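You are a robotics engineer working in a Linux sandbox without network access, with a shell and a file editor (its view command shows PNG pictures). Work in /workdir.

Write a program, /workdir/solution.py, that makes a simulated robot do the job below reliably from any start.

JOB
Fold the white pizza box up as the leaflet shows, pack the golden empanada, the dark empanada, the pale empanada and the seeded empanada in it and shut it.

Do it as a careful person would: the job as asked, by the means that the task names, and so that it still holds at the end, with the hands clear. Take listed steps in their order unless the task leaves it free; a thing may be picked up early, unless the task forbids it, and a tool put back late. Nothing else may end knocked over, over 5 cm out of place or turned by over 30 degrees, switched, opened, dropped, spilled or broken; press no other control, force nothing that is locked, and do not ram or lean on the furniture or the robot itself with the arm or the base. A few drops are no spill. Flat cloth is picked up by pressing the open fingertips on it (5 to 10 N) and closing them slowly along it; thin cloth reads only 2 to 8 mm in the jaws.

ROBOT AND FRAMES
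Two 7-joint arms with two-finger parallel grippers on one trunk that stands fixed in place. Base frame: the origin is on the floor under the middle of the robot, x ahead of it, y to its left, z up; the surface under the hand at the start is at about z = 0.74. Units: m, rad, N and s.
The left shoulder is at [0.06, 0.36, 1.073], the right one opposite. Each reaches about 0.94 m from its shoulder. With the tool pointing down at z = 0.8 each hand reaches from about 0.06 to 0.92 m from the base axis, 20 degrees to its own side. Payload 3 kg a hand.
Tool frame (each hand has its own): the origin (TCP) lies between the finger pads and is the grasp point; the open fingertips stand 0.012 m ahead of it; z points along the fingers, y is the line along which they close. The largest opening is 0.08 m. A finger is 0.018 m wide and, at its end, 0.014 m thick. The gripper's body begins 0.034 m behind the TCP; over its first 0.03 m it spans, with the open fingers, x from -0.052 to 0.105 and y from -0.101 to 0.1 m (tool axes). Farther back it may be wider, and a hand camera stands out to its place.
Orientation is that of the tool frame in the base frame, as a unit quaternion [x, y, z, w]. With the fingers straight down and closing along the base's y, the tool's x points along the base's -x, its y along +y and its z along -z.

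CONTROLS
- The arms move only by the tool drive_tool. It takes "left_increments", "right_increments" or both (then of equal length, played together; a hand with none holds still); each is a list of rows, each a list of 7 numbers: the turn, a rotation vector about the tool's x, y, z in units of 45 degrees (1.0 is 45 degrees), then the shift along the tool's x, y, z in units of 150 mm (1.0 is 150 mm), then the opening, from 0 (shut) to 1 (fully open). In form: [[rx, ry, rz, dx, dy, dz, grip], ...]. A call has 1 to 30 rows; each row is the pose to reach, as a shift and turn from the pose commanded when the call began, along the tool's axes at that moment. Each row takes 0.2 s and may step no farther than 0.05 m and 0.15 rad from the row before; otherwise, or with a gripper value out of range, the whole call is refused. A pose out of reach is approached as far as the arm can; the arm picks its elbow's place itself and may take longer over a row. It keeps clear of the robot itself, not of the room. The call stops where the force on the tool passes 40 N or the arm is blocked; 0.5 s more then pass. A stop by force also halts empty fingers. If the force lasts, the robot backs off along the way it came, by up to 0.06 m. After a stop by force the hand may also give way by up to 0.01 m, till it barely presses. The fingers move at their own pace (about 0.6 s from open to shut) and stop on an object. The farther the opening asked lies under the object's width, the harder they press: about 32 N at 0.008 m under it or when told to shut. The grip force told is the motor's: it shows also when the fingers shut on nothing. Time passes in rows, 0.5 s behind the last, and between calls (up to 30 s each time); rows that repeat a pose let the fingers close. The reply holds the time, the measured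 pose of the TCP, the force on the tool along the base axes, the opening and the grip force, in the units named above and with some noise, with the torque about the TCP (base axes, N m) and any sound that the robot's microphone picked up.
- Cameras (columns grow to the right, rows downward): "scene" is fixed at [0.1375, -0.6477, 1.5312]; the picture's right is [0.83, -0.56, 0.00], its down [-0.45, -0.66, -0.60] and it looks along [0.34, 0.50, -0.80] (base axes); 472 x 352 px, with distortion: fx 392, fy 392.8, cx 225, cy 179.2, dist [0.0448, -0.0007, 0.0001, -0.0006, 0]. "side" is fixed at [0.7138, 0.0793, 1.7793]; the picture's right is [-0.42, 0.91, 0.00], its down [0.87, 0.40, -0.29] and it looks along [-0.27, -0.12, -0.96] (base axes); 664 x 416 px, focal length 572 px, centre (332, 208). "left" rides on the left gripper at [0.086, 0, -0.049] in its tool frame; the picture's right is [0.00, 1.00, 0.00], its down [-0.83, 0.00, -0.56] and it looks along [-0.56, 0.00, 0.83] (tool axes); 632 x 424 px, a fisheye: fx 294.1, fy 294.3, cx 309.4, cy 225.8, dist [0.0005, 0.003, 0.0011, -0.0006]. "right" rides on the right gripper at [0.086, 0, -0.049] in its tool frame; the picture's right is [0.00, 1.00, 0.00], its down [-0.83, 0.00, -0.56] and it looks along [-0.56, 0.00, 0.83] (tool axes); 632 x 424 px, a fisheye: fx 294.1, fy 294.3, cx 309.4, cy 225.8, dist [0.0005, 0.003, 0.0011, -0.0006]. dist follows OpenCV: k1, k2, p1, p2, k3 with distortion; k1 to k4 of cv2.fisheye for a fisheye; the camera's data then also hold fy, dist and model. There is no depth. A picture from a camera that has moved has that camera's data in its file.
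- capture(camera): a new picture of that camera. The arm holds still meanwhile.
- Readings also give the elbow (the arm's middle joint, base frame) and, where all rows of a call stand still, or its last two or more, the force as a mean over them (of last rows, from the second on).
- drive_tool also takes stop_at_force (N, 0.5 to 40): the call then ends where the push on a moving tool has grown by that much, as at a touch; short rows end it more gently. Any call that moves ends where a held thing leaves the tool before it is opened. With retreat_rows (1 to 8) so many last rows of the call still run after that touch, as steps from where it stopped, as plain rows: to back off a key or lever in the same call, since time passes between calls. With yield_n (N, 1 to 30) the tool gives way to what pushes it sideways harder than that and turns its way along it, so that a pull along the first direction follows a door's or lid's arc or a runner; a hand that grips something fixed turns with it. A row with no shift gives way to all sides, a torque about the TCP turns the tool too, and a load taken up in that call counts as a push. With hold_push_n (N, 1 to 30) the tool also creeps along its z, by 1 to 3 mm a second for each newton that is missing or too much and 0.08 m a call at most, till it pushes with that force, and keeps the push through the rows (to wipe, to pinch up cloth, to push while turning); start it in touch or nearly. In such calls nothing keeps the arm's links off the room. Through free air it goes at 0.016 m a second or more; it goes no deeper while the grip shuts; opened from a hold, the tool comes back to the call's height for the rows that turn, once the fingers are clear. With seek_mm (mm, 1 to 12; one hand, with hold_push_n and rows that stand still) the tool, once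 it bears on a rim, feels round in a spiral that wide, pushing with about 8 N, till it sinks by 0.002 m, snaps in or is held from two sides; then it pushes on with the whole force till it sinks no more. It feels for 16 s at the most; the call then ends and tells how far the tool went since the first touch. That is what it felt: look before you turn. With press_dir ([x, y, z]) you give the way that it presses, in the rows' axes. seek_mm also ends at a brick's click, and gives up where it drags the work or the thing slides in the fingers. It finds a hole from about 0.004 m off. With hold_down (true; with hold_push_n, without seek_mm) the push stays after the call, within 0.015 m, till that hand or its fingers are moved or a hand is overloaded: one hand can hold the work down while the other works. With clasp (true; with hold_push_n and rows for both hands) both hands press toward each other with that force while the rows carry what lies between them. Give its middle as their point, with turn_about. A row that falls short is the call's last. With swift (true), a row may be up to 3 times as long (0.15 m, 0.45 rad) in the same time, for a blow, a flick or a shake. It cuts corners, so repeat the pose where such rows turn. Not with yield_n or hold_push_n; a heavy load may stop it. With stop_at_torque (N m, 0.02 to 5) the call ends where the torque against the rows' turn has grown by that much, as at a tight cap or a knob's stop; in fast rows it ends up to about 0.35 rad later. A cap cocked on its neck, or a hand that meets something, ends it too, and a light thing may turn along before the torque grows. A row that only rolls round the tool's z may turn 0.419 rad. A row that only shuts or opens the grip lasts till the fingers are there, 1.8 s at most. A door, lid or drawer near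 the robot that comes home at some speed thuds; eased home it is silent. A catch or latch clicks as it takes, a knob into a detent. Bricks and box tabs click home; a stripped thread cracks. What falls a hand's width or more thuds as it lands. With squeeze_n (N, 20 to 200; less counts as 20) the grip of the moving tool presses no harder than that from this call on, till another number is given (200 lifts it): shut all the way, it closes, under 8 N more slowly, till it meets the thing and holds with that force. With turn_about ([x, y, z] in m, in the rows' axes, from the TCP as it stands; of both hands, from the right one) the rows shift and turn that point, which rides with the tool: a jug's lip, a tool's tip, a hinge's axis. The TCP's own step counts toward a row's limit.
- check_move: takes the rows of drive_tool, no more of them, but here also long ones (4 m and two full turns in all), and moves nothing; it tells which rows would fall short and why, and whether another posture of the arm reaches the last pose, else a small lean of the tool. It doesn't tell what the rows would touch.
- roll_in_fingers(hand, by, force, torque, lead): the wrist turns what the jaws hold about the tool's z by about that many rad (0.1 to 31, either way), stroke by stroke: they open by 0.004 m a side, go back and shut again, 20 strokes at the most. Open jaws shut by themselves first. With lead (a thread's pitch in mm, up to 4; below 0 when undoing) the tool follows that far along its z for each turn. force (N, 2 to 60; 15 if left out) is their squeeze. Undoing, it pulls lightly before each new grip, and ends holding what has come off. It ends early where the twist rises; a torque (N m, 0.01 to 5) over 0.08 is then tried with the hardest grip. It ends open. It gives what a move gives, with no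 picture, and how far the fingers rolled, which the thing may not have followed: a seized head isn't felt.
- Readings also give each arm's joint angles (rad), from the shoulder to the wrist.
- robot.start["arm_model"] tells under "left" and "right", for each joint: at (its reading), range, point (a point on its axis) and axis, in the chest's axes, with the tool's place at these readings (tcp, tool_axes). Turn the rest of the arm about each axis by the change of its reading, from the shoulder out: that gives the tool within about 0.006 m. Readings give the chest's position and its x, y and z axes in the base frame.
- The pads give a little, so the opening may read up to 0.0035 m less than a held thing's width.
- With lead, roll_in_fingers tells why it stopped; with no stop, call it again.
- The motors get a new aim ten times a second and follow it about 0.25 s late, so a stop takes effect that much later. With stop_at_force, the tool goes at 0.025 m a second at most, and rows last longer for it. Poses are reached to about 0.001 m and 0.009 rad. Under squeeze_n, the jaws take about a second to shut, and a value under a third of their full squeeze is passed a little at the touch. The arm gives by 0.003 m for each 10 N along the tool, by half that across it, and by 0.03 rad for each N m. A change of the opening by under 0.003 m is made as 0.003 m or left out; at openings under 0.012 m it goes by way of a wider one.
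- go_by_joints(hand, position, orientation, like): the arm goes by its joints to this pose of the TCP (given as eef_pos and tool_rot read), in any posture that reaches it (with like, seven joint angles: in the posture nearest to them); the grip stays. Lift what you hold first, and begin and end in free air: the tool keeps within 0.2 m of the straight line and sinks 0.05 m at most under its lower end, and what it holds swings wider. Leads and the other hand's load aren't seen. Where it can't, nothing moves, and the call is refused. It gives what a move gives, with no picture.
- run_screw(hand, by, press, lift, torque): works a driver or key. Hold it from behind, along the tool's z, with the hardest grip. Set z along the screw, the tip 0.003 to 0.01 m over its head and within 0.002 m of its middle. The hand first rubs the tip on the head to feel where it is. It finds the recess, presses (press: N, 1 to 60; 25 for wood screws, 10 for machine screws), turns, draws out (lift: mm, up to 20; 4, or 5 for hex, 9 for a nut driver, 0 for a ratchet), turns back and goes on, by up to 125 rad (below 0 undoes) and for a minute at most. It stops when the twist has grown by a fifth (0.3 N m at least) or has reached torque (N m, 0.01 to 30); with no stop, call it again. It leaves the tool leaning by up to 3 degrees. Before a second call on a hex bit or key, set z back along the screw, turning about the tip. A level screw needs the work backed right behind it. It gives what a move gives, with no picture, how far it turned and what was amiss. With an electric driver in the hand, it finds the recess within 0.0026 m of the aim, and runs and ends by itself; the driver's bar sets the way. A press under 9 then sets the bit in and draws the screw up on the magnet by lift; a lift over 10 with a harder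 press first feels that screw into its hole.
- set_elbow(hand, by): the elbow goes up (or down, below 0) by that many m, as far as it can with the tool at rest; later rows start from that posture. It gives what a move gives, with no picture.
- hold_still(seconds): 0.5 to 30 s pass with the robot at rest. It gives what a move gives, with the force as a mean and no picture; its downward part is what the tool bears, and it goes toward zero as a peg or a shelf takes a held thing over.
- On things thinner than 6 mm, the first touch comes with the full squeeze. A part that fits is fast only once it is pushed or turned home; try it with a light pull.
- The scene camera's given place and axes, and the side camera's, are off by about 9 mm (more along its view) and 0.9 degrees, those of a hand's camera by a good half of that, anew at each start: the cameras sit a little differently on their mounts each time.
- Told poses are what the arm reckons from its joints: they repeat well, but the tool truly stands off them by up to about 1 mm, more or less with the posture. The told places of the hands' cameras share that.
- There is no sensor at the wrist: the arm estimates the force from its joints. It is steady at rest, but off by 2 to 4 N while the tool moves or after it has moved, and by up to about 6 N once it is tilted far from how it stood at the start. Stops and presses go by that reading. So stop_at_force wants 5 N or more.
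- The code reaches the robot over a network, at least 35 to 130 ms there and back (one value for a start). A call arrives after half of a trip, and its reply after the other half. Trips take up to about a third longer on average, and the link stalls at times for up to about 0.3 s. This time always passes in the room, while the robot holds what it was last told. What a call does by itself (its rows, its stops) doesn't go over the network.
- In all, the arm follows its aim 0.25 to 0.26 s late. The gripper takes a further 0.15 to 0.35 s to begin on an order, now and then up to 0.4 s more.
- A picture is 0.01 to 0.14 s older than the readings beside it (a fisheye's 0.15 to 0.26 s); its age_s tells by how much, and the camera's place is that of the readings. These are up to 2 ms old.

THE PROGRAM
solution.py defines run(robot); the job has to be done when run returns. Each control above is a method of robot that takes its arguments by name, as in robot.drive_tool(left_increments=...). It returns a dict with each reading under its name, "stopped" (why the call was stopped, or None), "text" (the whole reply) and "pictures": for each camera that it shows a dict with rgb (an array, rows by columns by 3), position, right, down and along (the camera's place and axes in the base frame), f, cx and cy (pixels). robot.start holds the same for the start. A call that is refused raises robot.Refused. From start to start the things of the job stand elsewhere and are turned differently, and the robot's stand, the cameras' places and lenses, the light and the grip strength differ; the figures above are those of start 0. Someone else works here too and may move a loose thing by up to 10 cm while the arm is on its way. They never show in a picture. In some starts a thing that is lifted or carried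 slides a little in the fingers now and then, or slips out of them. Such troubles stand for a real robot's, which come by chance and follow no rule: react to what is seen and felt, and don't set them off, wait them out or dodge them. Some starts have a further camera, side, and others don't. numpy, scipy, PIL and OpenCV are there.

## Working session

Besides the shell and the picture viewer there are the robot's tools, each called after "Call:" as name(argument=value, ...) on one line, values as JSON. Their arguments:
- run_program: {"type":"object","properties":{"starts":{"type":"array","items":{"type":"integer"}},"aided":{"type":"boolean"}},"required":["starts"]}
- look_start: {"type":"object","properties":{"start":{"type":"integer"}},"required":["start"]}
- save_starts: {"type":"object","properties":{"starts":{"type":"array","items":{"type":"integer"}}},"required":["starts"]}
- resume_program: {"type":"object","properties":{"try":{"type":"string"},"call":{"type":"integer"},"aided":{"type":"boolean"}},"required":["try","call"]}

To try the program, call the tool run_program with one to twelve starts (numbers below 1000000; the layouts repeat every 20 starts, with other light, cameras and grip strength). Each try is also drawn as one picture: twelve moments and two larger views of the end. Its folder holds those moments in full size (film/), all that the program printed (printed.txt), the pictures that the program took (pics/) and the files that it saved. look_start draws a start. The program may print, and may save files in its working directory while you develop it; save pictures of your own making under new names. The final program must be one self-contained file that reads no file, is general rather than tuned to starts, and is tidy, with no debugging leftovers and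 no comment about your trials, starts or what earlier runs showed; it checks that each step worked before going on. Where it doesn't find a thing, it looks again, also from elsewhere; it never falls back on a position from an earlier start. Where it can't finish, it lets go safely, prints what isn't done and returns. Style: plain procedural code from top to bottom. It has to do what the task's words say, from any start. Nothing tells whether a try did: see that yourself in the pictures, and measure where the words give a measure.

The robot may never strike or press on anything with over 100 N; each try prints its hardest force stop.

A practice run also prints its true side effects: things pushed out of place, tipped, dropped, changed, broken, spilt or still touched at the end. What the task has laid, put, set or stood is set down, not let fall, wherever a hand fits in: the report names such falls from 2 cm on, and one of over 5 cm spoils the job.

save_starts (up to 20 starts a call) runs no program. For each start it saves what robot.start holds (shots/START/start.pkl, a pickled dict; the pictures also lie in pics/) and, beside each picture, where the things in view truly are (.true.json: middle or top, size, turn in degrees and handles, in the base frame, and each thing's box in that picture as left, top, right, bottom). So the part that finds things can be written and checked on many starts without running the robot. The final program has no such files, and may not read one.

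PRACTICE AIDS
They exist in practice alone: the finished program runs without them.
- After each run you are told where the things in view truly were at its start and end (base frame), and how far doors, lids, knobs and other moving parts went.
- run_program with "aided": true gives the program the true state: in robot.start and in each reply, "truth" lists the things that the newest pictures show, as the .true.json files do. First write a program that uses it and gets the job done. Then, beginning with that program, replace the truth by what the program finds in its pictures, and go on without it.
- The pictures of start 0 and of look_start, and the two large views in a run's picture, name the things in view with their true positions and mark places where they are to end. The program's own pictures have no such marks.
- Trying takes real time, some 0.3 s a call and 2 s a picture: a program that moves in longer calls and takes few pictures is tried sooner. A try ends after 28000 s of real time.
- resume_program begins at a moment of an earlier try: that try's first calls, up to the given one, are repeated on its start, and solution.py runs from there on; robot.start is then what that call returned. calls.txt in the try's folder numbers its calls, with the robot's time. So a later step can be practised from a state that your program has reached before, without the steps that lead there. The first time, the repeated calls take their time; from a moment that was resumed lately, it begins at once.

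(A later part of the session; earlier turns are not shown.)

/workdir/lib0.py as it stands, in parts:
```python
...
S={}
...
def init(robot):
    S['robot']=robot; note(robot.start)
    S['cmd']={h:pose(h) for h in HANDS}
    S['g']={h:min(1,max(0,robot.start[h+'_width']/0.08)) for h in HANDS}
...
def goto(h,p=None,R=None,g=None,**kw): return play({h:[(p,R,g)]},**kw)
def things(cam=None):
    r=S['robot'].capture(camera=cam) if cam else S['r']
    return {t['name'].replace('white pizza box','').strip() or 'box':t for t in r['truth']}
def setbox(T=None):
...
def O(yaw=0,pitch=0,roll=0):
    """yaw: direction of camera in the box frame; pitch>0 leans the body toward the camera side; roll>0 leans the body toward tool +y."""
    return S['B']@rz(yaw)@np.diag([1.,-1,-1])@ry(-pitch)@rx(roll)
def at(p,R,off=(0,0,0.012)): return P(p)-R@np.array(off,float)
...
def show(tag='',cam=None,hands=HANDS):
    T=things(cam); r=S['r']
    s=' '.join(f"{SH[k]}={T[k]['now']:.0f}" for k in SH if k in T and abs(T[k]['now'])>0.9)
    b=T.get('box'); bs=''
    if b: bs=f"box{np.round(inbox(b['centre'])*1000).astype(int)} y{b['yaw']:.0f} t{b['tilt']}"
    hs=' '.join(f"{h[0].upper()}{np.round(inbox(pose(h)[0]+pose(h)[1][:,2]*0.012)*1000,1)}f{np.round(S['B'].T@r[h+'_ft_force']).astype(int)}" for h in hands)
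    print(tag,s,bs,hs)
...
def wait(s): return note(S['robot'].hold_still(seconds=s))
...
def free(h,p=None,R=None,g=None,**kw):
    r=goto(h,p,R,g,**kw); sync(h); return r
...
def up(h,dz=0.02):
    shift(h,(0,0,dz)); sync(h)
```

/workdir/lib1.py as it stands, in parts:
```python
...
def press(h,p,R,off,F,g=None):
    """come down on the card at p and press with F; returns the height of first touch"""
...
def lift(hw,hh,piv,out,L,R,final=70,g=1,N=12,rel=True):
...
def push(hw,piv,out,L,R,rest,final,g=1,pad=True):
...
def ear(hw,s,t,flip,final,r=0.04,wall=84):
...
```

```bash
cd /workdir
cat runs/025_start18/printed.txt | cut -c1-150; sed -n '/^def run/,$p' runs/025_start18/solution.py; sed -n 40,70p runs/025_start18/calls.txt | tr '\n' ';'
```

```text
top 2.7 tip [150.1 -19.8   0.9] d 6.1 k 1 pre  box[-1  0  1] y177 t0 L[204.1 -19.9   3. ]f[13 -2  3] R[-46.1  13.7   9.6]f[-5 -2 22]
30 RS=23 box[-3  0  1] y177 t0 L[197.4 -20.4  23.5]f[12 -3 -1] R[-46.6  14.4   9.5]f[-5  0 23]
70 RS=68 box[-3  1  1] y177 t0 L[170.4 -19.9  48.7]f[ 9 -5 10] R[-46.7  14.4   9.5]f[-5  1 23]
rel RS=36 box[-3  1  1] y177 t0 
top 2.8 tip [-150.9   20.9    2.7] d 4.2 k 0 pre LS=2 RS=36 box[0 0 1] y177 t0 L[ 38.9 -17.2   6.6]f[11 -8 26] R[-204.8   21.1    5.3]f[-12   0  -2]
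30 LS=30 RS=36 box[0 1 1] y177 t0 L[ 39.2 -17.    6.3]f[11 -7 25] R[-197.9   21.7   28.3]f[-12   2  -3]
70 LS=70 RS=36 box[0 1 1] y177 t0 L[ 39.2 -17.    6.3]f[11 -7 25] R[-172.6   21.8   50.7]f[-9  1  6]
rel LS=38 RS=36 box[-2  1  1] y177 t0 
70 LS=70 RS=36 box[-1  0  1] y177 t0 L[  -0.5 -127.4    6.5]f[ 7 -4 23] R[-79.8  10.3  38.1]f[-4  1  0]
100 LS=97 RS=36 box[0 0 1] y177 t0 L[  -0.5 -127.3    6.5]f[ 7 -3 23] R[-57.   10.7  41.5]f[-6 -1  3]
135 LS=132 RS=36 box[0 0 1] y177 t0 L[  -0.5 -127.2    6.5]f[ 7 -3 23] R[-36.3  10.7  32.9]f[-5  1  3]
held LS=133 RS=36 box[0 0 1] y176 t0 L[  -0.6 -127.2    6.5]f[ 7 -3 23] R[-35.6  10.5  32.4]f[-5  1  3]
rel LS=78 RS=36 box[0 0 2] y176 t0 
70 LS=78 RS=68 box[-2  0  1] y177 t0 L[  -1.4 -127.6    6.5]f[ 4 -3 22] R[80.8  9.7 36.9]f[6 1 1]
100 LS=78 RS=96 box[-2  0  1] y177 t0 L[  -1.5 -127.6    6.5]f[ 4 -2 22] R[57.8  9.8 40.1]f[ 7 -1  2]
135 LS=78 RS=134 box[-2  0  1] y177 t0 L[  -1.6 -127.6    6.5]f[ 3 -2 21] R[35.6  9.6 30.5]f[ 3 -2  6]
held LS=78 RS=134 box[-2  0  1] y177 t0 L[  -1.6 -127.6    6.5]f[ 3 -2 21] R[35.5  9.7 30.5]f[ 2 -2  5]
rel LS=78 RS=79 box[-2  0  2] y177 t0 
 LS=78 RS=79 box[-2  0  2] y177 t0 L[  -0.  -128.6   56.8]f[-1 -1  0] R[83.5  9.9 94.2]f[ 0 -1  0]
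def run(robot):
    init(robot)
    setbox(things('scene'))
    RH=O(-90,-45); oh=(-0.009,0,0.012)
    free('right',at((-0.045,0.02,0.1),RH,oh),RH,0.6)
    press('right',(-0.045,0.02,0.003),RH,oh,26)
    R=O(-90); free('left',at((0.2,-0.02,0.1),R),R,1)
    lift('left','right',(0.1015,-0.02),(1,0),0.051,R)
    up('right',0.1); setbox()
    R=O(90); free('right',at((-0.2,0.15,0.13),R),R,1)
    RH=O(-90,25); oh=(0.009,0,0.012)
    free('left',at((0.04,-0.025,0.12),RH,oh),RH,0.6)
    press('left',(0.04,-0.025,0.003),RH,oh,26)
    free('right',at((-0.2,0.02,0.1),R),R,1)
    lift('right','left',(-0.1015,0.02),(-1,0),0.051,R)
    up('left',0.06); setbox()
    RH=O(-90,25); oh=(0.009,0,0.012)
    press('left',(0,-0.135,0.003),RH,oh,24,1)
    R=O(90,15)
    push('right',(-0.1015,0.01),(-1,0),0.051,R,38,135)
    setbox()
    push('right',(0.1015,0.01),(1,0),0.051,R,38,135)
    up('left',0.06); show()
40 55.2 s drive_tool;41 56.4 s drive_tool;42 58.2 s drive_tool;43 60.4 s drive_tool;44 64.0 s hold_still;45 65.2 s drive_tool;46 66.3 s drive_tool;47 67.3 s drive_tool;48 68.6 s drive_tool;49 69.4 s drive_tool;50 70.8 s drive_tool;51 71.6 s drive_tool;52 72.6 s drive_tool;53 73.6 s drive_tool;54 75.0 s drive_tool;55 76.4 s drive_tool;56 77.8 s drive_tool;57 86.5 s hold_still;58 88.5 s drive_tool;59 90.2 s drive_tool;60 92.0 s drive_tool;61 93.2 s drive_tool;62 94.6 s drive_tool;63 96.0 s drive_tool;64 97.4 s drive_tool;65 106.0 s hold_still;66 108.0 s drive_tool;67 109.0 s drive_tool;68 110.0 s drive_tool;
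```

```bash
cd /workdir && cat > exp.py <<'E'
def run(robot):
    init(robot)
    setbox(things('side'))
    RH=O(-90,25); oh=(0.009,0,0.012)
    press('left',(0,-0.135,0.003),RH,oh,24,0.6)
    R=O(90,15)
    push('right',(-0.1015,0.01),(-1,0),0.051,R,38,148)
    setbox()
    push('right',(0.1015,0.01),(1,0),0.051,R,38,156)
    up('left',0.06); show(cam='side')
E
cat lib0.py lib1.py exp.py > solution.py
```

```text
(no output)
```

Call:
resume_program(try="025_start18", call=47, aided=true)

```text
start 18: the program ran to its end; ended at 111 s after 23 calls; force stops 0; side effects: none; picture: runs/032_start18/film.png
truly, at the start (base frame, m): white pizza box middle [0.542, -0.082, 0.741], turned 177.0 degrees; golden empanada middle [0.73, 0.349, 0.767], turned -169.0 degrees; white pizza box inside top [0.542, -0.084, 0.743], turned 177.0 degrees; dark empanada middle [0.708, 0.426, 0.767], turned -162.0 degrees; pale empanada middle [0.613, 0.318, 0.767], turned -160.0 degrees; seeded empanada middle [0.594, 0.396, 0.767], turned -167.0 degrees; serving board middle [0.661, 0.375, 0.747], turned 105.0 degrees; white pizza box left side middle [0.669, -0.088, 0.741], turned to 0.0 degrees (shut 90.0, open 0.0); white pizza box back wall middle [0.537, -0.199, 0.741], turned to -0.0 degrees (shut 90.0, open 0.0); white pizza box left back ear middle [0.663, -0.205, 0.741], turned to 0.0 degrees (shut 90.0, open 0.0); white pizza box front wall middle [0.548, 0.035, 0.741], turned to -0.0 degrees (shut 90.0, open 0.0); white pizza box left front ear middle [0.675, 0.029, 0.741], turned to -0.0 degrees (shut 90.0, open 0.0); white pizza box wall top middle [0.549, 0.064, 0.741], turned to -0.0 degrees (shut 90.0, open 0.0); white pizza box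 right side middle [0.415, -0.076, 0.741], turned to 0.0 degrees (shut 90.0, open 0.0); white pizza box right back ear middle [0.41, -0.192, 0.741], turned to 0.0 degrees (shut 90.0, open 0.0); white pizza box inner wall middle [0.551, 0.092, 0.741], turned to -0.0 degrees (shut 90.0, open 0.0)
truly, at the end (base frame, m): white pizza box middle [0.547, -0.084, 0.742], turned 177.0 degrees; golden empanada middle [0.73, 0.349, 0.767], turned -169.0 degrees; white pizza box inside top [0.547, -0.085, 0.743], turned 177.0 degrees; dark empanada middle [0.708, 0.426, 0.767], turned -162.0 degrees; pale empanada middle [0.613, 0.318, 0.767], turned -160.0 degrees; seeded empanada middle [0.594, 0.396, 0.767], turned -167.0 degrees; white pizza box front wall middle [0.553, 0.034, 0.742], turned to -0.0 degrees (shut 90.0, open 0.0); white pizza box wall top middle [0.554, 0.062, 0.742], turned to 0.3 degrees (shut 90.0, open 0.0); white pizza box inner wall middle [0.556, 0.091, 0.742], turned to -0.0 degrees (shut 90.0, open 0.0); white pizza box right side middle [0.444, -0.079, 0.767], turned to 87.2 degrees (shut 90.0, open 0.0); white pizza box left front ear middle [0.658, 0.029, 0.767], turned to -0.8 degrees (shut 90.0, open 0.0); white pizza box right front ear middle [0.444, 0.038, 0.767], turned to -12.0 degrees (shut 90.0, open 0.0); white pizza box right back ear middle [0.433, -0.194, 0.767], turned to -12.1 degrees (shut 90.0, open 0.0); white pizza box back wall middle [0.541, -0.201, 0.741], turned to 0.0 degrees (shut 90.0, open 0.0); white pizza box left side middle [0.651, -0.089, 0.767], turned to 83.2 degrees (shut 90.0, open 0.0); white pizza box left back ear middle [0.646, -0.205, 0.767], turned to -0.8 degrees (shut 90.0, open 0.0)
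truly, parts that move: white pizza box left side turns from 90 (shut) to 0 (open) degrees: 0 at the start, 0 to 141.1 on the way, 83.2 at the end; white pizza box back wall turns from 90 (shut) to 0 (open) degrees: -0 at the start, -0 to -0 on the way, 0 at the end; white pizza box left back ear turns from 90 (shut) to 0 (open) degrees: 0 at the start, -10.8 to 0 on the way, -0.8 at the end; white pizza box front wall turns from 90 (shut) to 0 (open) degrees: -0 at the start, -0 to -0 on the way, -0 at the end; white pizza box left front ear turns from 90 (shut) to 0 (open) degrees: -0 at the start, -10.6 to -0 on the way, -0.8 at the end; white pizza box wall top turns from 90 (shut) to 0 (open) degrees: -0 at the start, -0 to 0.3 on the way, 0.3 at the end; white pizza box right side turns from 90 (shut) to 0 (open) degrees: 0 at the start, 0 to 148.1 on the way, 87.2 at the end; white pizza box right back ear turns from 90 (shut) to 0 (open) degrees: 0 at the start, -27.9 to 0 on the way, -12.1 at the end
70 LS=70 RS=36 box[0 0 2] y177 t0 L[  -0.2 -126.4    6.4]f[ 6 -3 24] R[-80.   10.6  38.4]f[-5  0 -1]
100 LS=97 RS=36 box[0 0 2] y177 t0 L[  -0.2 -126.4    6.4]f[ 6 -3 24] R[-57.6  10.4  42.1]f[-6  0  1]
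148 LS=138 RS=36 LF=-3 LB=-2 box[0 0 1] y177 t0 L[  -0.2 -126.4    6.4]f[ 6 -3 24] R[-33.1  10.3  29.7]f[-8  1 10]
held LS=141 RS=36 LF=-11 LB=-11 box[0 0 1] y177 t0 L[  -0.3 -126.3    6.4]f[ 6 -3 24] R[-31.6  10.3  28.3]f[-6  1  8]
rel LS=83 RS=36 box[0 0 1] y177 t0 
70 LS=83 RS=67 box[-2  0  2] y177 t0 L[  -1.2 -126.4    6.3]f[ 4 -2 23] R[81.5  9.8 37.9]f[6 0 2]
100 LS=83 RS=95 box[-2  0  1] y177 t0 L[  -1.5 -126.5    6.3]f[ 4 -2 23] R[57.4  9.7 41.1]f[4 1 3]
156 LS=83 RS=141 RF=-6 RB=-5 box[-4  0  1] y177 t0 L[  -2.1 -126.8    6.5]f[ 2 -2 22] R[30.   9.7 26.9]f[15  2 24]
held LS=83 RS=148 RF=-28 RB=-28 box[-4  0  1] y177 t0 L[  -2.2 -126.8    6.5]f[ 1 -2 21] R[26.9  9.7 23.9]f[ 6  0 13]
rel LS=83 RS=87 RF=-12 RB=-12 box[-4  0  1] y177 t0 
 LS=83 RS=87 RF=-12 RB=-12 box[-3  0  2] y177 t0 L[   0.3 -126.7   56.8]f[ 1 -1  0] R[74.4 10.  98.8]f[0 0 1]
```

```bash
cd /workdir
sed -n '/^def run/,$p' runs/027_start18/solution.py; sed -n '/^def run/,$p' runs/026_start18/solution.py | head -30; tail -2 runs/032_start18/calls.txt; cut -c1-140 runs/027_start18/printed.txt | head -30
```

```text
def run(robot):
    init(robot)
    setbox(things('side'))
    up('right',0.05); up('left',0.05)
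    RH=O(-90,-40); oh=(-0.009,0,0.012)
    free('right',at((0,0.2,0.15),RH,oh),RH,1)
    press('right',(0,0.135,0.003),RH,oh,20); setbox()
    ear('left',1,-1,1,145); free('left',R=O(-150)); setbox(); ear('left',-1,-1,1,145)
    RH=O(-90,25); oh=(0.009,0,0.012)
    free('left',at((0,-0.135,0.1),RH,oh),RH,1)
    up('right',0.1)
    press('left',(0,-0.135,0.003),RH,oh,20,1); setbox()
    ear('right',1,1,-1,153); setbox(); ear('right',-1,1,1,153)
    up('left',0.08); show(cam='right')
def run(robot):
    init(robot)
    setbox(things('side'))
    up('right',0.05); up('left',0.05)
    RH=O(-90,-40); oh=(-0.009,0,0.012)
    free('right',at((0,0.2,0.15),RH,oh),RH,1)
    press('right',(0,0.135,0.003),RH,oh,20)
    R=O(0)
    ear('left',1,-1,R,140); ear('left',-1,-1,R,140)
    RH=O(-90,25); oh=(0.009,0,0.012)
    free('left',at((0,-0.135,0.1),RH,oh),RH,1)
    up('right',0.1)
    press('left',(0,-0.135,0.003),RH,oh,20,1); setbox()
    free('right',at((0,0.15,0.12),R),R,0)
    ear('right',1,1,R,148); ear('right',-1,1,R,148)
    up('left',0.08); show(cam='right')
69 111.0 s drive_tool
70 111.1 s capture
grip RS=82 RF=3 box[0 0 2] y177 t0 L[ 103.8 -128.4   28.6]f[ 0 -1  0]
0.0044
90 RS=82 RF=89 box[0 0 1] y177 t0 L[ 63.4 -88.9  33.6]f[ 1 -1  0]
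145 RS=77 RF=142 box[-1 -1  2] y177 t0 L[ 81.4 -55.1  31.6]f[ 0 -2  0]
rel RS=77 RF=83 box[-1 -1  1] y176 t0 
grip LS=82 box[0 0 2] y176 t0 L[-104.8 -128.    29. ]f[ 0 -1  0]
0.006
90 LS=82 LF=89 RF=83 box[0 0 1] y176 t0 L[-64.4 -87.8  32.4]f[ 0 -3  1]
145 LS=75 LF=142 box[ 1 -1  2] y177 t0 L[-81.5 -55.2  30.6]f[1 0 0]
rel LS=76 LF=83 box[ 1 -1  1] y177 t0 
grip RS=82 LF=83 RF=83 RB=2 box[0 0 2] y177 t0 R[104.5 127.7  27.2]f[-1  1  1]
0.0044
90 RS=82 LF=83 RF=83 RB=90 box[0 0 2] y177 t0 R[64.4 87.6 31.9]f[-2  2  0]
153 LS=76 RS=76 LF=83 RF=83 RB=147 box[0 0 2] y177 t0 R[86.1 51.7 30.1]f[-2  1  2]
rel LS=76 RS=79 LF=83 RF=83 RB=88 box[-1  0  2] y177 t0 
grip LS=82 LF=83 RF=83 LB=2 box[0 0 2] y177 t0 R[-103.8  128.    28. ]f[0 0 0]
0.0044
90 LS=82 LF=83 RF=83 LB=89 RB=88 box[0 0 2] y177 t0 R[-64.5  88.1  32.5]f[-1  2 -1]
153 LS=74 RS=79 LF=83 RF=83 LB=147 RB=88 box[0 0 2] y177 t0 R[-86.5  52.2  29.7]f[ 3 -1  1]
   ! stopped in row 7 (right hand): the held thing left the tool; the commanded pose is now the measured one
rel LS=75 RS=79 LF=83 RF=83 LB=87 RB=88 box[0 0 2] y177 t0 
 LS=75 RS=79 LF=83 RF=83 LB=87 RB=88 box[0 0 2] y177 t0 L[  -2.8 -127.9   85.4]f[ 1 -1  0] R[-72.2  65.4  90.9]f[ 0 -1  1]
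```

```bash
cd /workdir && cat >> lib1.py <<'E'
def two(h,y,z,ro,w,which='B',pr=True):
    R=O(0,0,ro); off={'B':(0,w/2,0.012),'A':(0,-w/2-0.014,0.012)}[which]
    r=goto(h,at((0,y,z),R,off),R,w/0.08,step=0.008)
    if pr: print((round(y*1000),round(z*1000),ro,w),round(r[h+'_width']*1000,1),end=' '); show(hands=(h,))
    if r['stopped']: raise SystemExit
E
cat > exp.py <<'E'
def run(robot):
  try:
    init(robot)
    setbox(things('side'))
    up('right',0.05); up('left',0.05)
    RH=O(-90,-40); oh=(-0.009,0,0.012)
    free('right',at((0,0.2,0.15),RH,oh),RH,1)
    press('right',(0,0.135,0.003),RH,oh,20); setbox()
    k=dict(r=0.044,wall=86)
    ear('left',1,-1,1,145,**k); free('left',R=O(-150)); setbox(); ear('left',-1,-1,1,145,**k)
    RH=O(-90,25); oh=(0.009,0,0.012)
    free('left',at((0,-0.135,0.1),RH,oh),RH,1)
    up('right',0.1)
    press('left',(0,-0.135,0.003),RH,oh,20,1); setbox()
    ear('right',1,1,-1,150,**k); setbox(); ear('right',-1,1,1,150,**k)
    up('left',0.11); up('right',0.05); setbox(things('side'))
    RH=O(-90,-50); oh=(-0.009,0,0.012)
    free('right',at((0,0.2,0.15),O(0),oh),O(0),0.4); free('right',at((0,0.12,0.1),RH,oh),RH,0.4)
    press('right',(0,0.086,0.003),RH,oh,24); setbox(); show('hold')
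    R=O(0); free('left',at((0,-0.25,0.1),R),R,0)
    lift('left','right',(0,-0.0916),(0,-1),0.1054,R,final=70,N=8,g=0)
    setbox(things('side'))
    w=0.045; L=0.1054
    two('left',-.2,.1,10,w,'A',0); two('left',-.195,.035,10,w,'A',0)
    for t in (27,35,45,55,65,75,82,88,91):
        a=np.radians(t); h=0.015-0.005*(t-27)/64
        two('left',round(-.0916-L*np.cos(a)-0.0015*np.sin(a)-h*0.17*(t<80),4),round(.0015+L*np.sin(a)-h,4),10,w,'A',t in(45,82,91))
    wait(6); setbox()
    for t,ro in ((15,25),(30,40),(45,45),(60,45)):
        a=np.radians(t); r=0.042
        two('left',-.096+r*np.sin(a)-0.0015*np.cos(a),.0525+r*np.cos(a)+0.0015*np.sin(a),ro,w,'A')
    show('up',cam='side')
    for a in ((-.096,.04,35,.045),(-.096,.04,25,.045),(-.096,.04,15,.045),(-.095,.04,0,.045),(-.094,.03,0,.04),(-.094,.022,0,.032),(-.094,.017,0,.024),(-.094,.015,0,.016),(-.094,.014,0,.008)): two('left',*a)
    wait(2); show('end',cam='side'); print(S['r']['text'][-200:])
    two('left',-.1,.014,0,.03); up('left',0.1); show('rel',cam='side')
  except SystemExit: pass
E
cat lib0.py lib1.py exp.py > solution.py
```

```text
(no output)
```

Call:
resume_program(try="032_start18", call=70, aided=true)

```text
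start 18: the program ran to its end; ended at 295 s after 97 calls; force stops 1, the hardest at 41 N; side effects: empanada box is still touched; empanada box inner is still touched; picture: runs/033_start18/film.png
truly, at the start (base frame, m): white pizza box middle [0.542, -0.082, 0.741], turned 177.0 degrees; golden empanada middle [0.73, 0.349, 0.767], turned -169.0 degrees; white pizza box inside top [0.542, -0.084, 0.743], turned 177.0 degrees; dark empanada middle [0.708, 0.426, 0.767], turned -162.0 degrees; pale empanada middle [0.613, 0.318, 0.767], turned -160.0 degrees; seeded empanada middle [0.594, 0.396, 0.767], turned -167.0 degrees; serving board middle [0.661, 0.375, 0.747], turned 105.0 degrees; white pizza box left side middle [0.669, -0.088, 0.741], turned to 0.0 degrees (shut 90.0, open 0.0); white pizza box back wall middle [0.537, -0.199, 0.741], turned to -0.0 degrees (shut 90.0, open 0.0); white pizza box left back ear middle [0.663, -0.205, 0.741], turned to 0.0 degrees (shut 90.0, open 0.0); white pizza box front wall middle [0.548, 0.035, 0.741], turned to -0.0 degrees (shut 90.0, open 0.0); white pizza box left front ear middle [0.675, 0.029, 0.741], turned to -0.0 degrees (shut 90.0, open 0.0); white pizza box wall top middle [0.549, 0.064, 0.741], turned to -0.0 degrees (shut 90.0, open 0.0); white pizza box right side middle [0.415, -0.076, 0.741], turned to 0.0 degrees (shut 90.0, open 0.0); white pizza box right back ear middle [0.41, -0.192, 0.741], turned to 0.0 degrees (shut 90.0, open 0.0); white pizza box inner wall middle [0.551, 0.092, 0.741], turned to -0.0 degrees (shut 90.0, open 0.0)
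truly, at the end (base frame, m): white pizza box middle [0.548, -0.088, 0.741], turned 177.0 degrees; golden empanada middle [0.73, 0.349, 0.767], turned -169.0 degrees; white pizza box inside top [0.548, -0.09, 0.743], turned 177.0 degrees; dark empanada middle [0.708, 0.426, 0.767], turned -162.0 degrees; pale empanada middle [0.613, 0.318, 0.767], turned -160.0 degrees; seeded empanada middle [0.594, 0.396, 0.767], turned -167.0 degrees; white pizza box wall top middle [0.553, -0.001, 0.795], turned to 51.7 degrees (shut 90.0, open 0.0); white pizza box inner wall middle [0.552, -0.029, 0.796], turned to 36.7 degrees (shut 90.0, open 0.0); white pizza box back wall middle [0.542, -0.205, 0.741], turned to 0.0 degrees (shut 90.0, open 0.0); white pizza box front wall middle [0.553, 0.003, 0.767], turned to 91.8 degrees (shut 90.0, open 0.0); white pizza box left back ear middle [0.62, -0.182, 0.77], turned to 86.4 degrees (shut 90.0, open 0.0); white pizza box right back ear middle [0.467, -0.175, 0.77], turned to 85.3 degrees (shut 90.0, open 0.0); white pizza box left front ear middle [0.629, -0.011, 0.77], turned to 104.0 degrees (shut 90.0, open 0.0); white pizza box right front ear middle [0.476, -0.003, 0.77], turned to 104.0 degrees (shut 90.0, open 0.0); white pizza box left side middle [0.653, -0.094, 0.767], turned to 82.7 degrees (shut 90.0, open 0.0); white pizza box right side middle [0.444, -0.083, 0.767], turned to 82.8 degrees (shut 90.0, open 0.0)
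truly, parts that move: white pizza box left side turns from 90 (shut) to 0 (open) degrees: 0 at the start, 0 to 141.1 on the way, 82.7 at the end; white pizza box back wall turns from 90 (shut) to 0 (open) degrees: -0 at the start, -0.5 to 0.2 on the way, 0 at the end; white pizza box left back ear turns from 90 (shut) to 0 (open) degrees: 0 at the start, -10.8 to 146.9 on the way, 86.4 at the end; white pizza box front wall turns from 90 (shut) to 0 (open) degrees: -0 at the start, -0 to 93.2 on the way, 91.8 at the end; white pizza box left front ear turns from 90 (shut) to 0 (open) degrees: -0 at the start, -10.6 to 141.3 on the way, 104 at the end; white pizza box wall top turns from 90 (shut) to 0 (open) degrees: -0 at the start, -0.2 to 60 on the way, 51.7 at the end; white pizza box right side turns from 90 (shut) to 0 (open) degrees: 0 at the start, 0 to 148.1 on the way, 82.8 at the end; white pizza box right back ear turns from 90 (shut) to 0 (open) degrees: 0 at the start, -27.9 to 147 on the way, 85.3 at the end
 RF=83 LB=147 RB=85 box[0 0 2] y177 t0 R[-81.4  48.9  30.4]f[2 1 0]
rel LS=81 RS=83 LF=83 RF=83 LB=86 RB=85 box[0 0 2] y177 t0 
hold LS=81 RS=83 LF=83 RF=83 LB=86 RB=85 box[0 0 1] y177 t0 L[   0.8 -126.6  108.2]f[ 1 -1  0] R[-3.  79.6  9.7]f[ 2 -2 24]
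top 2.9 tip [  -0.8 -196.1    1.4] d 5.1 k 0 pre LS=81 RS=83 LF=83 RF=83 LB=86 RB=85 box[0 1 1] y177 t0 L[  -0.7 -210.1    1.5]f[  0 -13   4] R[-2.8 76.3  9.5]f[ 2 -1 26]
30 LS=81 RS=83 LF=83 RF=83 LB=86 RB=85 F=17 T=12 I=11 box[0 2 1] y177 t0 L[  -0.4 -194.1   51.9]f[ 0 -7  1] R[-2.9 76.2  9.5]f[ 2 -1 25]
70 LS=81 RS=83 LF=83 RF=83 LB=86 RB=85 F=55 T=14 I=13 box[0 2 1] y177 t0 L[  -0.2 -140.2   97.9]f[ 2 -6  6] R[-2.7 76.2  9.5]f[ 2 -1 25]
rel LS=81 RS=83 RF=83 LB=86 RB=85 F=26 box[0 2 1] y177 t0 
(-170, 62, 10, 0.045) 43.9  LS=81 RS=83 LF=83 RF=83 LB=86 RB=85 F=40 T=2 I=2 box[0 0 1] y177 t0 L[  -0.1 -205.6   56.8]f[ 1 -4  0]
(-108, 95, 10, 0.045) 44.2  LS=80 RS=83 LF=86 RF=87 LB=86 RB=85 F=76 T=6 I=5 box[0 0 1] y177 t0 L[   0.  -143.5   89.1]f[ 0 -3  1]
(-91, 97, 10, 0.045) 44.2  LS=80 RS=83 LF=89 RF=89 LB=86 RB=85 F=86 T=6 I=5 box[0 0 1] y177 t0 L[   0.2 -127.2   90.8]f[ 0 -3 -1]
(-87, 93, 25, 0.045) 44.5  LS=80 RS=83 LF=90 RF=90 LB=86 RB=85 F=90 T=5 I=5 box[0 0 1] y177 t0 L[  -0.3 -119.8   78.1]f[-1 -2  2]
(-76, 90, 40, 0.045) 44.7  LS=80 RS=82 LF=98 RF=101 LB=86 RB=85 F=92 T=12 I=10 box[0 0 1] y177 t0 L[  -0.1 -104.7   66.8]f[ 1 -4  5]
(-67, 83, 45, 0.045) 45.2  LS=80 RS=82 LF=102 RF=107 LB=86 RB=85 F=92 T=23 I=13 box[0 0 1] y177 t0 L[  0.1 -93.   59.2]f[ 1 -5  7]
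(-60, 75, 45, 0.045) 46.0  LS=80 RS=82 LF=102 RF=107 LB=86 RB=85 F=92 T=45 I=13 box[0 0 1] y177 t0 L[ -0.1 -85.3  51.6]f[-1 -2  9]
up LS=80 RS=82 LF=102 RF=106 LB=86 RB=85 F=92 T=45 I=13 box[0 0 1] y177 t0 L[ -0.1 -85.3  51.6]f[-1 -2  9] R[-2.8 73.7  9.5]f[ 0 -1 26]
(-96, 40, 35, 0.045) 44.7  LS=80 RS=82 LF=109 RF=119 LB=86 RB=85 F=93 T=55 I=11 box[0 0 1] y177 t0 L[ -0.2 -77.4  53.8]f[ 0 -5  5]
(-96, 40, 25, 0.045) 44.2  LS=82 RS=82 LF=110 RF=115 LB=86 RB=85 F=93 T=60 I=15 box[0 0 1] y177 t0 L[ -0.3 -77.4  52.9]f[ 2 -9 10]
(-96, 40, 15, 0.045) 43.2  LS=82 RS=82 LF=110 RF=113 LB=86 RB=85 F=93 T=55 I=29 box[0 0 1] y177 t0 L[ -1.4 -76.3  53. ]f[  6 -12  18]
   ! stopped in row 2 (left hand): the force on the tool passed its limit at 41 N (the readings are from after the stop); the commanded pose is now the measured one
(-95, 40, 0, 0.045) 44.5  LS=83 RS=83 LF=104 RF=104 LB=86 RB=85 F=92 T=52 I=37 box[0 2 1] y177 t0 L[ -3.1 -74.1  57.1]f[ 1 -1  4]
```

```bash
cd /workdir && head -22 runs/033_start18/printed.txt | cut -c1-130; tail -24 runs/033_start18/calls.txt | tr '\n' ';'; ls runs/033_start18/pics
```

```text
grip RS=87 RF=-1 RB=-12 box[0 0 2] y177 t0 L[ 104.  -132.3   29.3]f[0 0 0]
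0.0042
90 RS=86 RF=90 RB=-12 box[0 0 2] y177 t0 L[ 60.  -88.1  32.6]f[ 0 -2  0]
145 RS=81 RF=142 RB=-12 box[0 0 2] y177 t0 L[ 78.7 -51.9  31.4]f[ 1 -1 -1]
rel RS=82 RF=83 RB=-12 box[0 0 1] y177 t0 
grip LS=84 LF=3 RB=-12 box[0 0 2] y177 t0 L[-103.  -131.9   29.2]f[ 0 -1 -1]
0.0044
90 LS=84 LF=90 RF=83 RB=-12 box[0 0 2] y177 t0 L[-59.  -87.5  32.5]f[ 0 -2  0]
145 LS=80 LF=141 RB=-12 box[0 0 2] y177 t0 L[-77.7 -50.9  30.8]f[ 2  1 -1]
   ! stopped in row 4 (left hand): the held thing left the tool; the commanded pose is now the measured one
rel LS=78 LF=84 RB=-12 box[0 0 2] y177 t0 
grip RS=84 LF=83 RF=83 RB=2 box[0 0 2] y177 t0 R[103.2 131.2  28.8]f[-1 -1  0]
0.0042
90 RS=86 LF=83 RF=83 RB=90 box[0 0 2] y177 t0 R[59.  87.3 31.4]f[-1  1  1]
150 LS=78 RS=82 LF=83 RF=83 RB=147 box[0 0 2] y177 t0 R[81.3 49.3 30.4]f[-1  1  0]
rel LS=78 RS=83 LF=83 RF=83 RB=85 box[0 0 2] y177 t0 
grip LS=83 LF=83 RF=83 LB=2 box[0 0 2] y177 t0 R[-103.6  131.3   28.9]f[-1  1  1]
0.0044
90 LS=84 LF=83 RF=83 LB=90 RB=85 box[0 0 2] y177 t0 R[-59.9  87.3  32. ]f[-1  1  0]
150 LS=80 RS=83 LF=83 RF=83 LB=147 RB=85 box[0 0 2] y177 t0 R[-81.4  48.9  30.4]f[2 1 0]
rel LS=81 RS=83 LF=83 RF=83 LB=86 RB=85 box[0 0 2] y177 t0 
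hold LS=81 RS=83 LF=83 RF=83 LB=86 RB=85 box[0 0 1] y177 t0 L[   0.8 -126.6  108.2]f[ 1 -1  0] R[-3.  79.6  9.7]f[ 2 -2 24]
144 262.9 s drive_tool;145 264.0 s drive_tool;146 264.1 s capture;147 266.7 s drive_tool;148 269.1 s drive_tool;149 269.9 s drive_tool;150 270.9 s drive_tool;151 272.1 s drive_tool;152 273.4 s drive_tool;153 274.6 s drive_tool;154 275.8 s drive_tool;155 276.8 s drive_tool;156 277.8 s drive_tool;157 278.6 s drive_tool;158 285.2 s hold_still;159 286.9 s drive_tool;160 288.1 s drive_tool;161 289.1 s drive_tool;162 290.2 s drive_tool;163 290.4 s capture;164 291.4 s drive_tool;165 292.4 s drive_tool;166 293.4 s drive_tool;167 294.7 s drive_tool;089_side.json
089_side.png
090_side.json
090_side.png
155_side.json
155_side.png
181_side.json
181_side.png
199_side.json
199_side.png
```

```bash
cd /workdir
python - <<'E'
s=open('lib1.py').read()
s=s.replace("'A':(0,-w/2-0.014,0.012)}","'A':(0,-w/2-0.014,0.012),'P':(0,-w/2,0.012)}")
open('lib1.py','w').write(s)
E
cat > exp.py <<'E'
def run(robot):
  try:
    init(robot)
    setbox(things('side'))
    w=0.045
    for a in ((-.087,.095,20,w),(-.076,.092,30,w),(-.068,.085,35,w)): two('left',*a,'A')
    for a in ((-.077,.071,35,w),(-.076,.064,30,w),(-.075,.057,20,w),(-.074,.05,10,.036),(-.073,.04,0,.03),(-.073,.028,0,.03),(-.073,.016,0,.024)): two('left',*a,'P')
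    show('up',cam='side')
    for a in ((-.094,.015,0,.016),(-.094,.014,0,.008)): two('left',*a)
    wait(2); show('end'); print(S['r']['text'][-200:])
    two('left',-.1,.014,0,.03); up('left',0.1); show('rel',cam='side')
  except SystemExit: pass
E
cat lib0.py lib1.py exp.py > solution.py
```

```text
(no output)
```

Call:
resume_program(try="033_start18", call=158, aided=true)

```text
start 18: the program ran to its end; ended at 305 s after 18 calls; force stops 0; side effects: empanada box is still touched; picture: runs/034_start18/film.png
truly, at the start (base frame, m): white pizza box middle [0.542, -0.082, 0.741], turned 177.0 degrees; golden empanada middle [0.73, 0.349, 0.767], turned -169.0 degrees; white pizza box inside top [0.542, -0.084, 0.743], turned 177.0 degrees; dark empanada middle [0.708, 0.426, 0.767], turned -162.0 degrees; pale empanada middle [0.613, 0.318, 0.767], turned -160.0 degrees; seeded empanada middle [0.594, 0.396, 0.767], turned -167.0 degrees; serving board middle [0.661, 0.375, 0.747], turned 105.0 degrees; white pizza box left side middle [0.669, -0.088, 0.741], turned to 0.0 degrees (shut 90.0, open 0.0); white pizza box back wall middle [0.537, -0.199, 0.741], turned to -0.0 degrees (shut 90.0, open 0.0); white pizza box left back ear middle [0.663, -0.205, 0.741], turned to 0.0 degrees (shut 90.0, open 0.0); white pizza box front wall middle [0.548, 0.035, 0.741], turned to -0.0 degrees (shut 90.0, open 0.0); white pizza box left front ear middle [0.675, 0.029, 0.741], turned to -0.0 degrees (shut 90.0, open 0.0); white pizza box wall top middle [0.549, 0.064, 0.741], turned to -0.0 degrees (shut 90.0, open 0.0); white pizza box right side middle [0.415, -0.076, 0.741], turned to 0.0 degrees (shut 90.0, open 0.0); white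 pizza box right back ear middle [0.41, -0.192, 0.741], turned to 0.0 degrees (shut 90.0, open 0.0); white pizza box inner wall middle [0.551, 0.092, 0.741], turned to -0.0 degrees (shut 90.0, open 0.0)
truly, at the end (base frame, m): white pizza box middle [0.548, -0.085, 0.741], turned 177.0 degrees; golden empanada middle [0.73, 0.349, 0.767], turned -169.0 degrees; white pizza box inside top [0.548, -0.087, 0.743], turned 177.0 degrees; dark empanada middle [0.708, 0.426, 0.767], turned -162.0 degrees; pale empanada middle [0.613, 0.318, 0.767], turned -160.0 degrees; seeded empanada middle [0.594, 0.396, 0.767], turned -167.0 degrees; white pizza box back wall middle [0.542, -0.202, 0.742], turned to 0.0 degrees (shut 90.0, open 0.0); white pizza box inner wall middle [0.553, 0.015, 0.803], turned to 36.8 degrees (shut 90.0, open 0.0); white pizza box left back ear middle [0.619, -0.179, 0.77], turned to 86.8 degrees (shut 90.0, open 0.0); white pizza box right back ear middle [0.469, -0.172, 0.768], turned to 85.3 degrees (shut 90.0, open 0.0); white pizza box wall top middle [0.554, 0.037, 0.785], turned to 55.0 degrees (shut 90.0, open 0.0); white pizza box front wall middle [0.553, 0.022, 0.762], turned to 52.0 degrees (shut 90.0, open 0.0); white pizza box left front ear middle [0.628, 0.003, 0.77], turned to 83.2 degrees (shut 90.0, open 0.0); white pizza box right front ear middle [0.479, 0.009, 0.768], turned to 85.6 degrees (shut 90.0, open 0.0); white pizza box left side middle [0.652, -0.09, 0.767], turned to 83.6 degrees (shut 90.0, open 0.0); white pizza box right side middle [0.446, -0.08, 0.767], turned to 87.7 degrees (shut 90.0, open 0.0)
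truly, parts that move: white pizza box left side turns from 90 (shut) to 0 (open) degrees: 0 at the start, 0 to 90.3 on the way, 83.6 at the end; white pizza box back wall turns from 90 (shut) to 0 (open) degrees: -0 at the start, -0.5 to 0.2 on the way, 0 at the end; white pizza box left back ear turns from 90 (shut) to 0 (open) degrees: 0 at the start, -0.8 to 146.9 on the way, 86.8 at the end; white pizza box front wall turns from 90 (shut) to 0 (open) degrees: -0 at the start, -0 to 92.2 on the way, 52 at the end; white pizza box left front ear turns from 90 (shut) to 0 (open) degrees: -0 at the start, -0.8 to 141.3 on the way, 83.2 at the end; white pizza box wall top turns from 90 (shut) to 0 (open) degrees: -0 at the start, -0.2 to 98.1 on the way, 55 at the end; white pizza box right side turns from 90 (shut) to 0 (open) degrees: 0 at the start, 0 to 90.3 on the way, 87.7 at the end; white pizza box right back ear turns from 90 (shut) to 0 (open) degrees: 0 at the start, -12.1 to 147 on the way, 85.3 at the end
(-87, 95, 20, 0.045) 44.5  LS=80 RS=83 LF=90 RF=90 LB=86 RB=85 F=90 T=5 I=5 box[0 0 1] y177 t0 L[  -0.1 -121.2   83.1]f[ 1 -2  2]
(-76, 92, 30, 0.045) 44.2  LS=80 RS=82 LF=98 RF=100 LB=86 RB=85 F=92 T=11 I=10 box[0 0 1] y177 t0 L[  -0.1 -107.6   74.8]f[ 1 -5  4]
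(-68, 85, 35, 0.045) 45.0  LS=80 RS=82 LF=102 RF=106 LB=86 RB=85 F=92 T=20 I=13 box[0 0 1] y177 t0 L[ -0.7 -97.7  66.6]f[ 1 -3  6]
(-77, 71, 35, 0.045) 45.5  LS=80 RS=82 LF=101 RF=105 LB=86 RB=85 F=92 T=28 I=13 box[0 0 1] y177 t0 L[ -1.1 -95.1  61.6]f[ 1 -3  8]
(-76, 64, 30, 0.045) 45.8  LS=80 RS=82 LF=97 RF=97 LB=86 RB=85 F=91 T=41 I=14 box[0 0 1] y177 t0 L[ -0.8 -94.4  56.1]f[-1 -1  7]
(-75, 57, 20, 0.045) 46.0  LS=81 RS=82 LF=98 RF=97 LB=86 RB=85 F=91 T=50 I=18 box[0 0 1] y177 t0 L[ -1.  -93.9  54.9]f[ 1  0 11]
(-74, 50, 10, 0.036) 36.9  LS=85 RS=85 LF=97 RF=97 LB=86 RB=85 F=90 T=65 I=26 box[0 0 1] y177 t0 L[ -1.2 -89.1  52.5]f[ 1  0 12]
(-73, 40, 0, 0.03) 30.4  LS=90 RS=90 LF=92 RF=92 LB=87 RB=85 F=90 T=98 I=22 box[0 0 1] y177 t0 L[ -0.8 -85.9  44.7]f[0 0 8]
(-73, 28, 0, 0.03) 30.7  LS=90 RS=90 LF=91 RF=91 LB=87 RB=85 F=90 T=98 I=47 box[0 0 1] y177 t0 L[ -0.4 -85.   31.9]f[0 2 8]
(-73, 16, 0, 0.024) 24.4  LS=90 RS=90 LF=90 RF=90 LB=87 RB=85 F=90 T=98 I=59 box[0 0 1] y177 t0 L[ -0.3 -82.1  18.6]f[0 2 5]
up LS=90 RS=90 LF=90 RF=90 LB=87 RB=85 F=90 T=98 I=59 box[0 0 1] y177 t0 L[ -0.3 -82.1  18.6]f[0 2 5] R[-2.8 73.7  9.9]f[ 1 -2 26]
(-94, 15, 0, 0.016) 22.1  LS=90 RS=90 LF=90 RF=90 LB=87 RB=85 F=89 T=96 I=63 box[0 0 1] y177 t0 L[ -0.1 -82.8  18.4]f[1 1 6]
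(-94, 14, 0, 0.008) 21.3  LS=90 RS=90 LF=90 RF=90 LB=87 RB=85 F=89 T=94 I=66 box[0 0 1] y177 t0 L[ -0.2 -83.5  18.4]f[-1  9  6]
end LS=90 RS=90 LF=90 RF=90 LB=87 RB=85 F=89 T=93 I=68 box[ 0 -1  1] y177 t0 L[ -0.1 -84.   18.4]f[-1  8  6] R[-2.8 73.7  9.9]f[ 1 -1 26]
[-0.079, 0.627, 0.269, 2.204, 1.414, 0.719, 0.45]
right_elbow: [0.3109, -0.3581, 1.2821]
chest position: [-0.0005, 0.0001, 1.073]
chest axes: [[1.0, 0.0, 0.0005], [0.0, 1.0, 0.0], [-0.0005, 0.0, 1.0]]
(-100, 14, 0, 0.03) 30.7  LS=90 RS=90 LF=90 RF=90 LB=87 RB=85 F=89 T=94 I=63 box[ 0 -1  1] y177 t0 L[  0.  -83.3  15. ]f[1 1 1]
rel LS=84 RS=88 LF=83 RF=86 LB=87 RB=85 F=52 T=55 I=37 box[ 0 -1  1] y177 t0 L[ -0.9 -84.9 113.4]f[ 1 -1  0] R[-2.9 73.6  9.9]f[ 1 -1 25]
```

```bash
cd /workdir
cat > exp.py <<'E'
def st(): print(round(S['r']['left_width']*1000,1),S['r']['left_grasp_force'],[l for l in S['r']['text'].split('\n') if 'sound' in l or 'click' in l],end=' '); show(hands=('left',))
def run(robot):
  try:
    init(robot)
    setbox(things('side'))
    goto('left',S['cmd']['left'][0]+[0,0,0.002],g=0); st()
    for ro in (4,8,12,16):
        w=S['r']['left_width']; R=O(0,0,ro)
        goto('left',at((0,-.0935,0.017),R,(0,w/2,0.012)),R,0,step=0.004); st()
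        wait(2); st()
    wait(4); st()
    two('left',-.1,.016,8,0.03); up('left',0.1); show('rel',cam='side')
  except SystemExit: pass
E
cat lib0.py lib1.py exp.py > solution.py
```

```text
(no output)
```

Call:
resume_program(try="034_start18", call=170, aided=true)

```text
start 18: the program ran to its end; ended at 320 s after 14 calls; force stops 0; side effects: empanada box is still touched; picture: runs/035_start18/film.png
truly, at the start (base frame, m): white pizza box middle [0.542, -0.082, 0.741], turned 177.0 degrees; golden empanada middle [0.73, 0.349, 0.767], turned -169.0 degrees; white pizza box inside top [0.542, -0.084, 0.743], turned 177.0 degrees; dark empanada middle [0.708, 0.426, 0.767], turned -162.0 degrees; pale empanada middle [0.613, 0.318, 0.767], turned -160.0 degrees; seeded empanada middle [0.594, 0.396, 0.767], turned -167.0 degrees; serving board middle [0.661, 0.375, 0.747], turned 105.0 degrees; white pizza box left side middle [0.669, -0.088, 0.741], turned to 0.0 degrees (shut 90.0, open 0.0); white pizza box back wall middle [0.537, -0.199, 0.741], turned to -0.0 degrees (shut 90.0, open 0.0); white pizza box left back ear middle [0.663, -0.205, 0.741], turned to 0.0 degrees (shut 90.0, open 0.0); white pizza box front wall middle [0.548, 0.035, 0.741], turned to -0.0 degrees (shut 90.0, open 0.0); white pizza box left front ear middle [0.675, 0.029, 0.741], turned to -0.0 degrees (shut 90.0, open 0.0); white pizza box wall top middle [0.549, 0.064, 0.741], turned to -0.0 degrees (shut 90.0, open 0.0); white pizza box right side middle [0.415, -0.076, 0.741], turned to 0.0 degrees (shut 90.0, open 0.0); white pizza box right back ear middle [0.41, -0.192, 0.741], turned to 0.0 degrees (shut 90.0, open 0.0); white pizza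 box inner wall middle [0.551, 0.092, 0.741], turned to -0.0 degrees (shut 90.0, open 0.0)
truly, at the end (base frame, m): white pizza box middle [0.548, -0.085, 0.741], turned 177.0 degrees; golden empanada middle [0.73, 0.349, 0.767], turned -169.0 degrees; white pizza box inside top [0.548, -0.086, 0.743], turned 177.0 degrees; dark empanada middle [0.708, 0.426, 0.767], turned -162.0 degrees; pale empanada middle [0.613, 0.318, 0.767], turned -160.0 degrees; seeded empanada middle [0.594, 0.396, 0.767], turned -167.0 degrees; white pizza box back wall middle [0.542, -0.202, 0.742], turned to 0.2 degrees (shut 90.0, open 0.0); white pizza box inner wall middle [0.553, 0.012, 0.795], turned to 57.1 degrees (shut 90.0, open 0.0); white pizza box left back ear middle [0.619, -0.178, 0.77], turned to 86.8 degrees (shut 90.0, open 0.0); white pizza box right back ear middle [0.469, -0.171, 0.768], turned to 85.3 degrees (shut 90.0, open 0.0); white pizza box wall top middle [0.554, 0.037, 0.785], turned to 54.3 degrees (shut 90.0, open 0.0); white pizza box front wall middle [0.553, 0.023, 0.762], turned to 52.1 degrees (shut 90.0, open 0.0); white pizza box left front ear middle [0.628, 0.003, 0.77], turned to 83.2 degrees (shut 90.0, open 0.0); white pizza box right front ear middle [0.479, 0.009, 0.768], turned to 85.6 degrees (shut 90.0, open 0.0); white pizza box left side middle [0.652, -0.09, 0.767], turned to 83.6 degrees (shut 90.0, open 0.0); white pizza box right side middle [0.446, -0.08, 0.767], turned to 87.7 degrees (shut 90.0, open 0.0)
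truly, parts that move: white pizza box left side turns from 90 (shut) to 0 (open) degrees: 0 at the start, 0 to 90.3 on the way, 83.6 at the end; white pizza box back wall turns from 90 (shut) to 0 (open) degrees: -0 at the start, -0 to 0.2 on the way, 0.2 at the end; white pizza box left back ear turns from 90 (shut) to 0 (open) degrees: 0 at the start, 0 to 86.9 on the way, 86.8 at the end; white pizza box front wall turns from 90 (shut) to 0 (open) degrees: -0 at the start, -0 to 92.2 on the way, 52.1 at the end; white pizza box left front ear turns from 90 (shut) to 0 (open) degrees: -0 at the start, -0 to 101.9 on the way, 83.2 at the end; white pizza box wall top turns from 90 (shut) to 0 (open) degrees: -0 at the start, -0 to 98.1 on the way, 54.3 at the end; white pizza box right side turns from 90 (shut) to 0 (open) degrees: 0 at the start, 0 to 90.3 on the way, 87.7 at the end; white pizza box right back ear turns from 90 (shut) to 0 (open) degrees: 0 at the start, 0 to 85.3 on the way, 85.3 at the end
21.3 20.2 []  LS=90 RS=90 LF=90 RF=90 LB=87 RB=85 F=89 T=95 I=65 box[0 0 1] y177 t0 L[  0.4 -83.2  18.4]f[-1  2  0]
20.0 20.3 []  LS=90 RS=90 LF=90 RF=90 LB=87 RB=85 F=89 T=92 I=70 box[0 0 1] y177 t0 L[  0.2 -83.7  18.5]f[2 1 6]
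19.5 19.8 []  LS=90 RS=90 LF=90 RF=90 LB=87 RB=85 F=89 T=90 I=73 box[0 0 1] y177 t0 L[  0.2 -84.   18.5]f[3 1 6]
16.4 19.4 []  LS=89 RS=90 LF=90 RF=90 LB=87 RB=85 F=89 T=81 I=86 box[0 0 1] y177 t0 L[  0.3 -85.3  18.9]f[3 2 5]
16.1 19.7 []  LS=89 RS=90 LF=90 RF=90 LB=87 RB=85 F=89 T=80 I=87 box[0 0 1] y177 t0 L[  0.3 -85.4  18.9]f[2 2 6]
15.1 20.1 []  LS=89 RS=90 LF=90 RF=90 LB=87 RB=85 F=89 T=75 I=95 box[0 0 1] y177 t0 L[  0.4 -86.   19.2]f[0 6 6]
15.1 19.8 []  LS=89 RS=90 LF=90 RF=90 LB=87 RB=85 F=89 T=75 I=95 box[0 0 1] y177 t0 L[  0.4 -86.   19.2]f[0 5 6]
16.1 20.0 []  LS=89 RS=90 LF=90 RF=90 LB=87 RB=85 F=89 T=75 I=96 box[0 0 1] y177 t0 L[  0.4 -85.7  19. ]f[-1 10  4]
16.1 20.1 []  LS=89 RS=90 LF=90 RF=90 LB=87 RB=85 F=89 T=74 I=97 box[ 0 -1  1] y177 t0 L[  0.2 -85.8  18.8]f[-1  8  4]
16.1 20.1 []  LS=89 RS=90 LF=90 RF=90 LB=87 RB=85 F=89 T=74 I=97 box[ 0 -1  1] y177 t0 L[  0.3 -86.1  18.8]f[-1  7  5]
(-100, 16, 8, 0.03) 30.2  LS=89 RS=90 LF=90 RF=90 LB=87 RB=85 F=89 T=74 I=97 box[ 0 -1  1] y177 t0 L[  0.3 -88.2  15.7]f[ 0 -1  0]
rel LS=84 RS=88 LF=83 RF=86 LB=87 RB=85 F=52 T=54 I=57 box[ 0 -1  1] y177 t0 L[ -0.4 -86.5 114.8]f[ 0 -1 -1] R[-2.9 73.6  9.7]f[ 1 -2 25]
```

```bash
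cd /workdir && cat > exp.py <<'E'
def st(): print(round(S['r']['left_width']*1000,1),S['r']['left_grasp_force'],[l for l in S['r']['text'].split('\n') if 'sound' in l or 'click' in l],[k for k in S['r'] if 'sound' in k],end=' '); show(hands=('left',))
def run(robot):
  try:
    init(robot); S['g']['left']=0
    setbox(things('side'))
    for ro in (8,4,0,-4,0,4,0):
        w=S['r']['left_width']; R=O(0,0,ro)
        goto('left',at((0,-.0931,0.0175),R,(0,w/2,0.012)),R,0,step=0.004); st()
    wait(2); st()
    two('left',-.103,.017,0,0.03); up('left',0.1); wait(2); show('rel',cam='side')
  except SystemExit: pass
E
cat lib0.py lib1.py exp.py > solution.py
```

```text
(no output)
```

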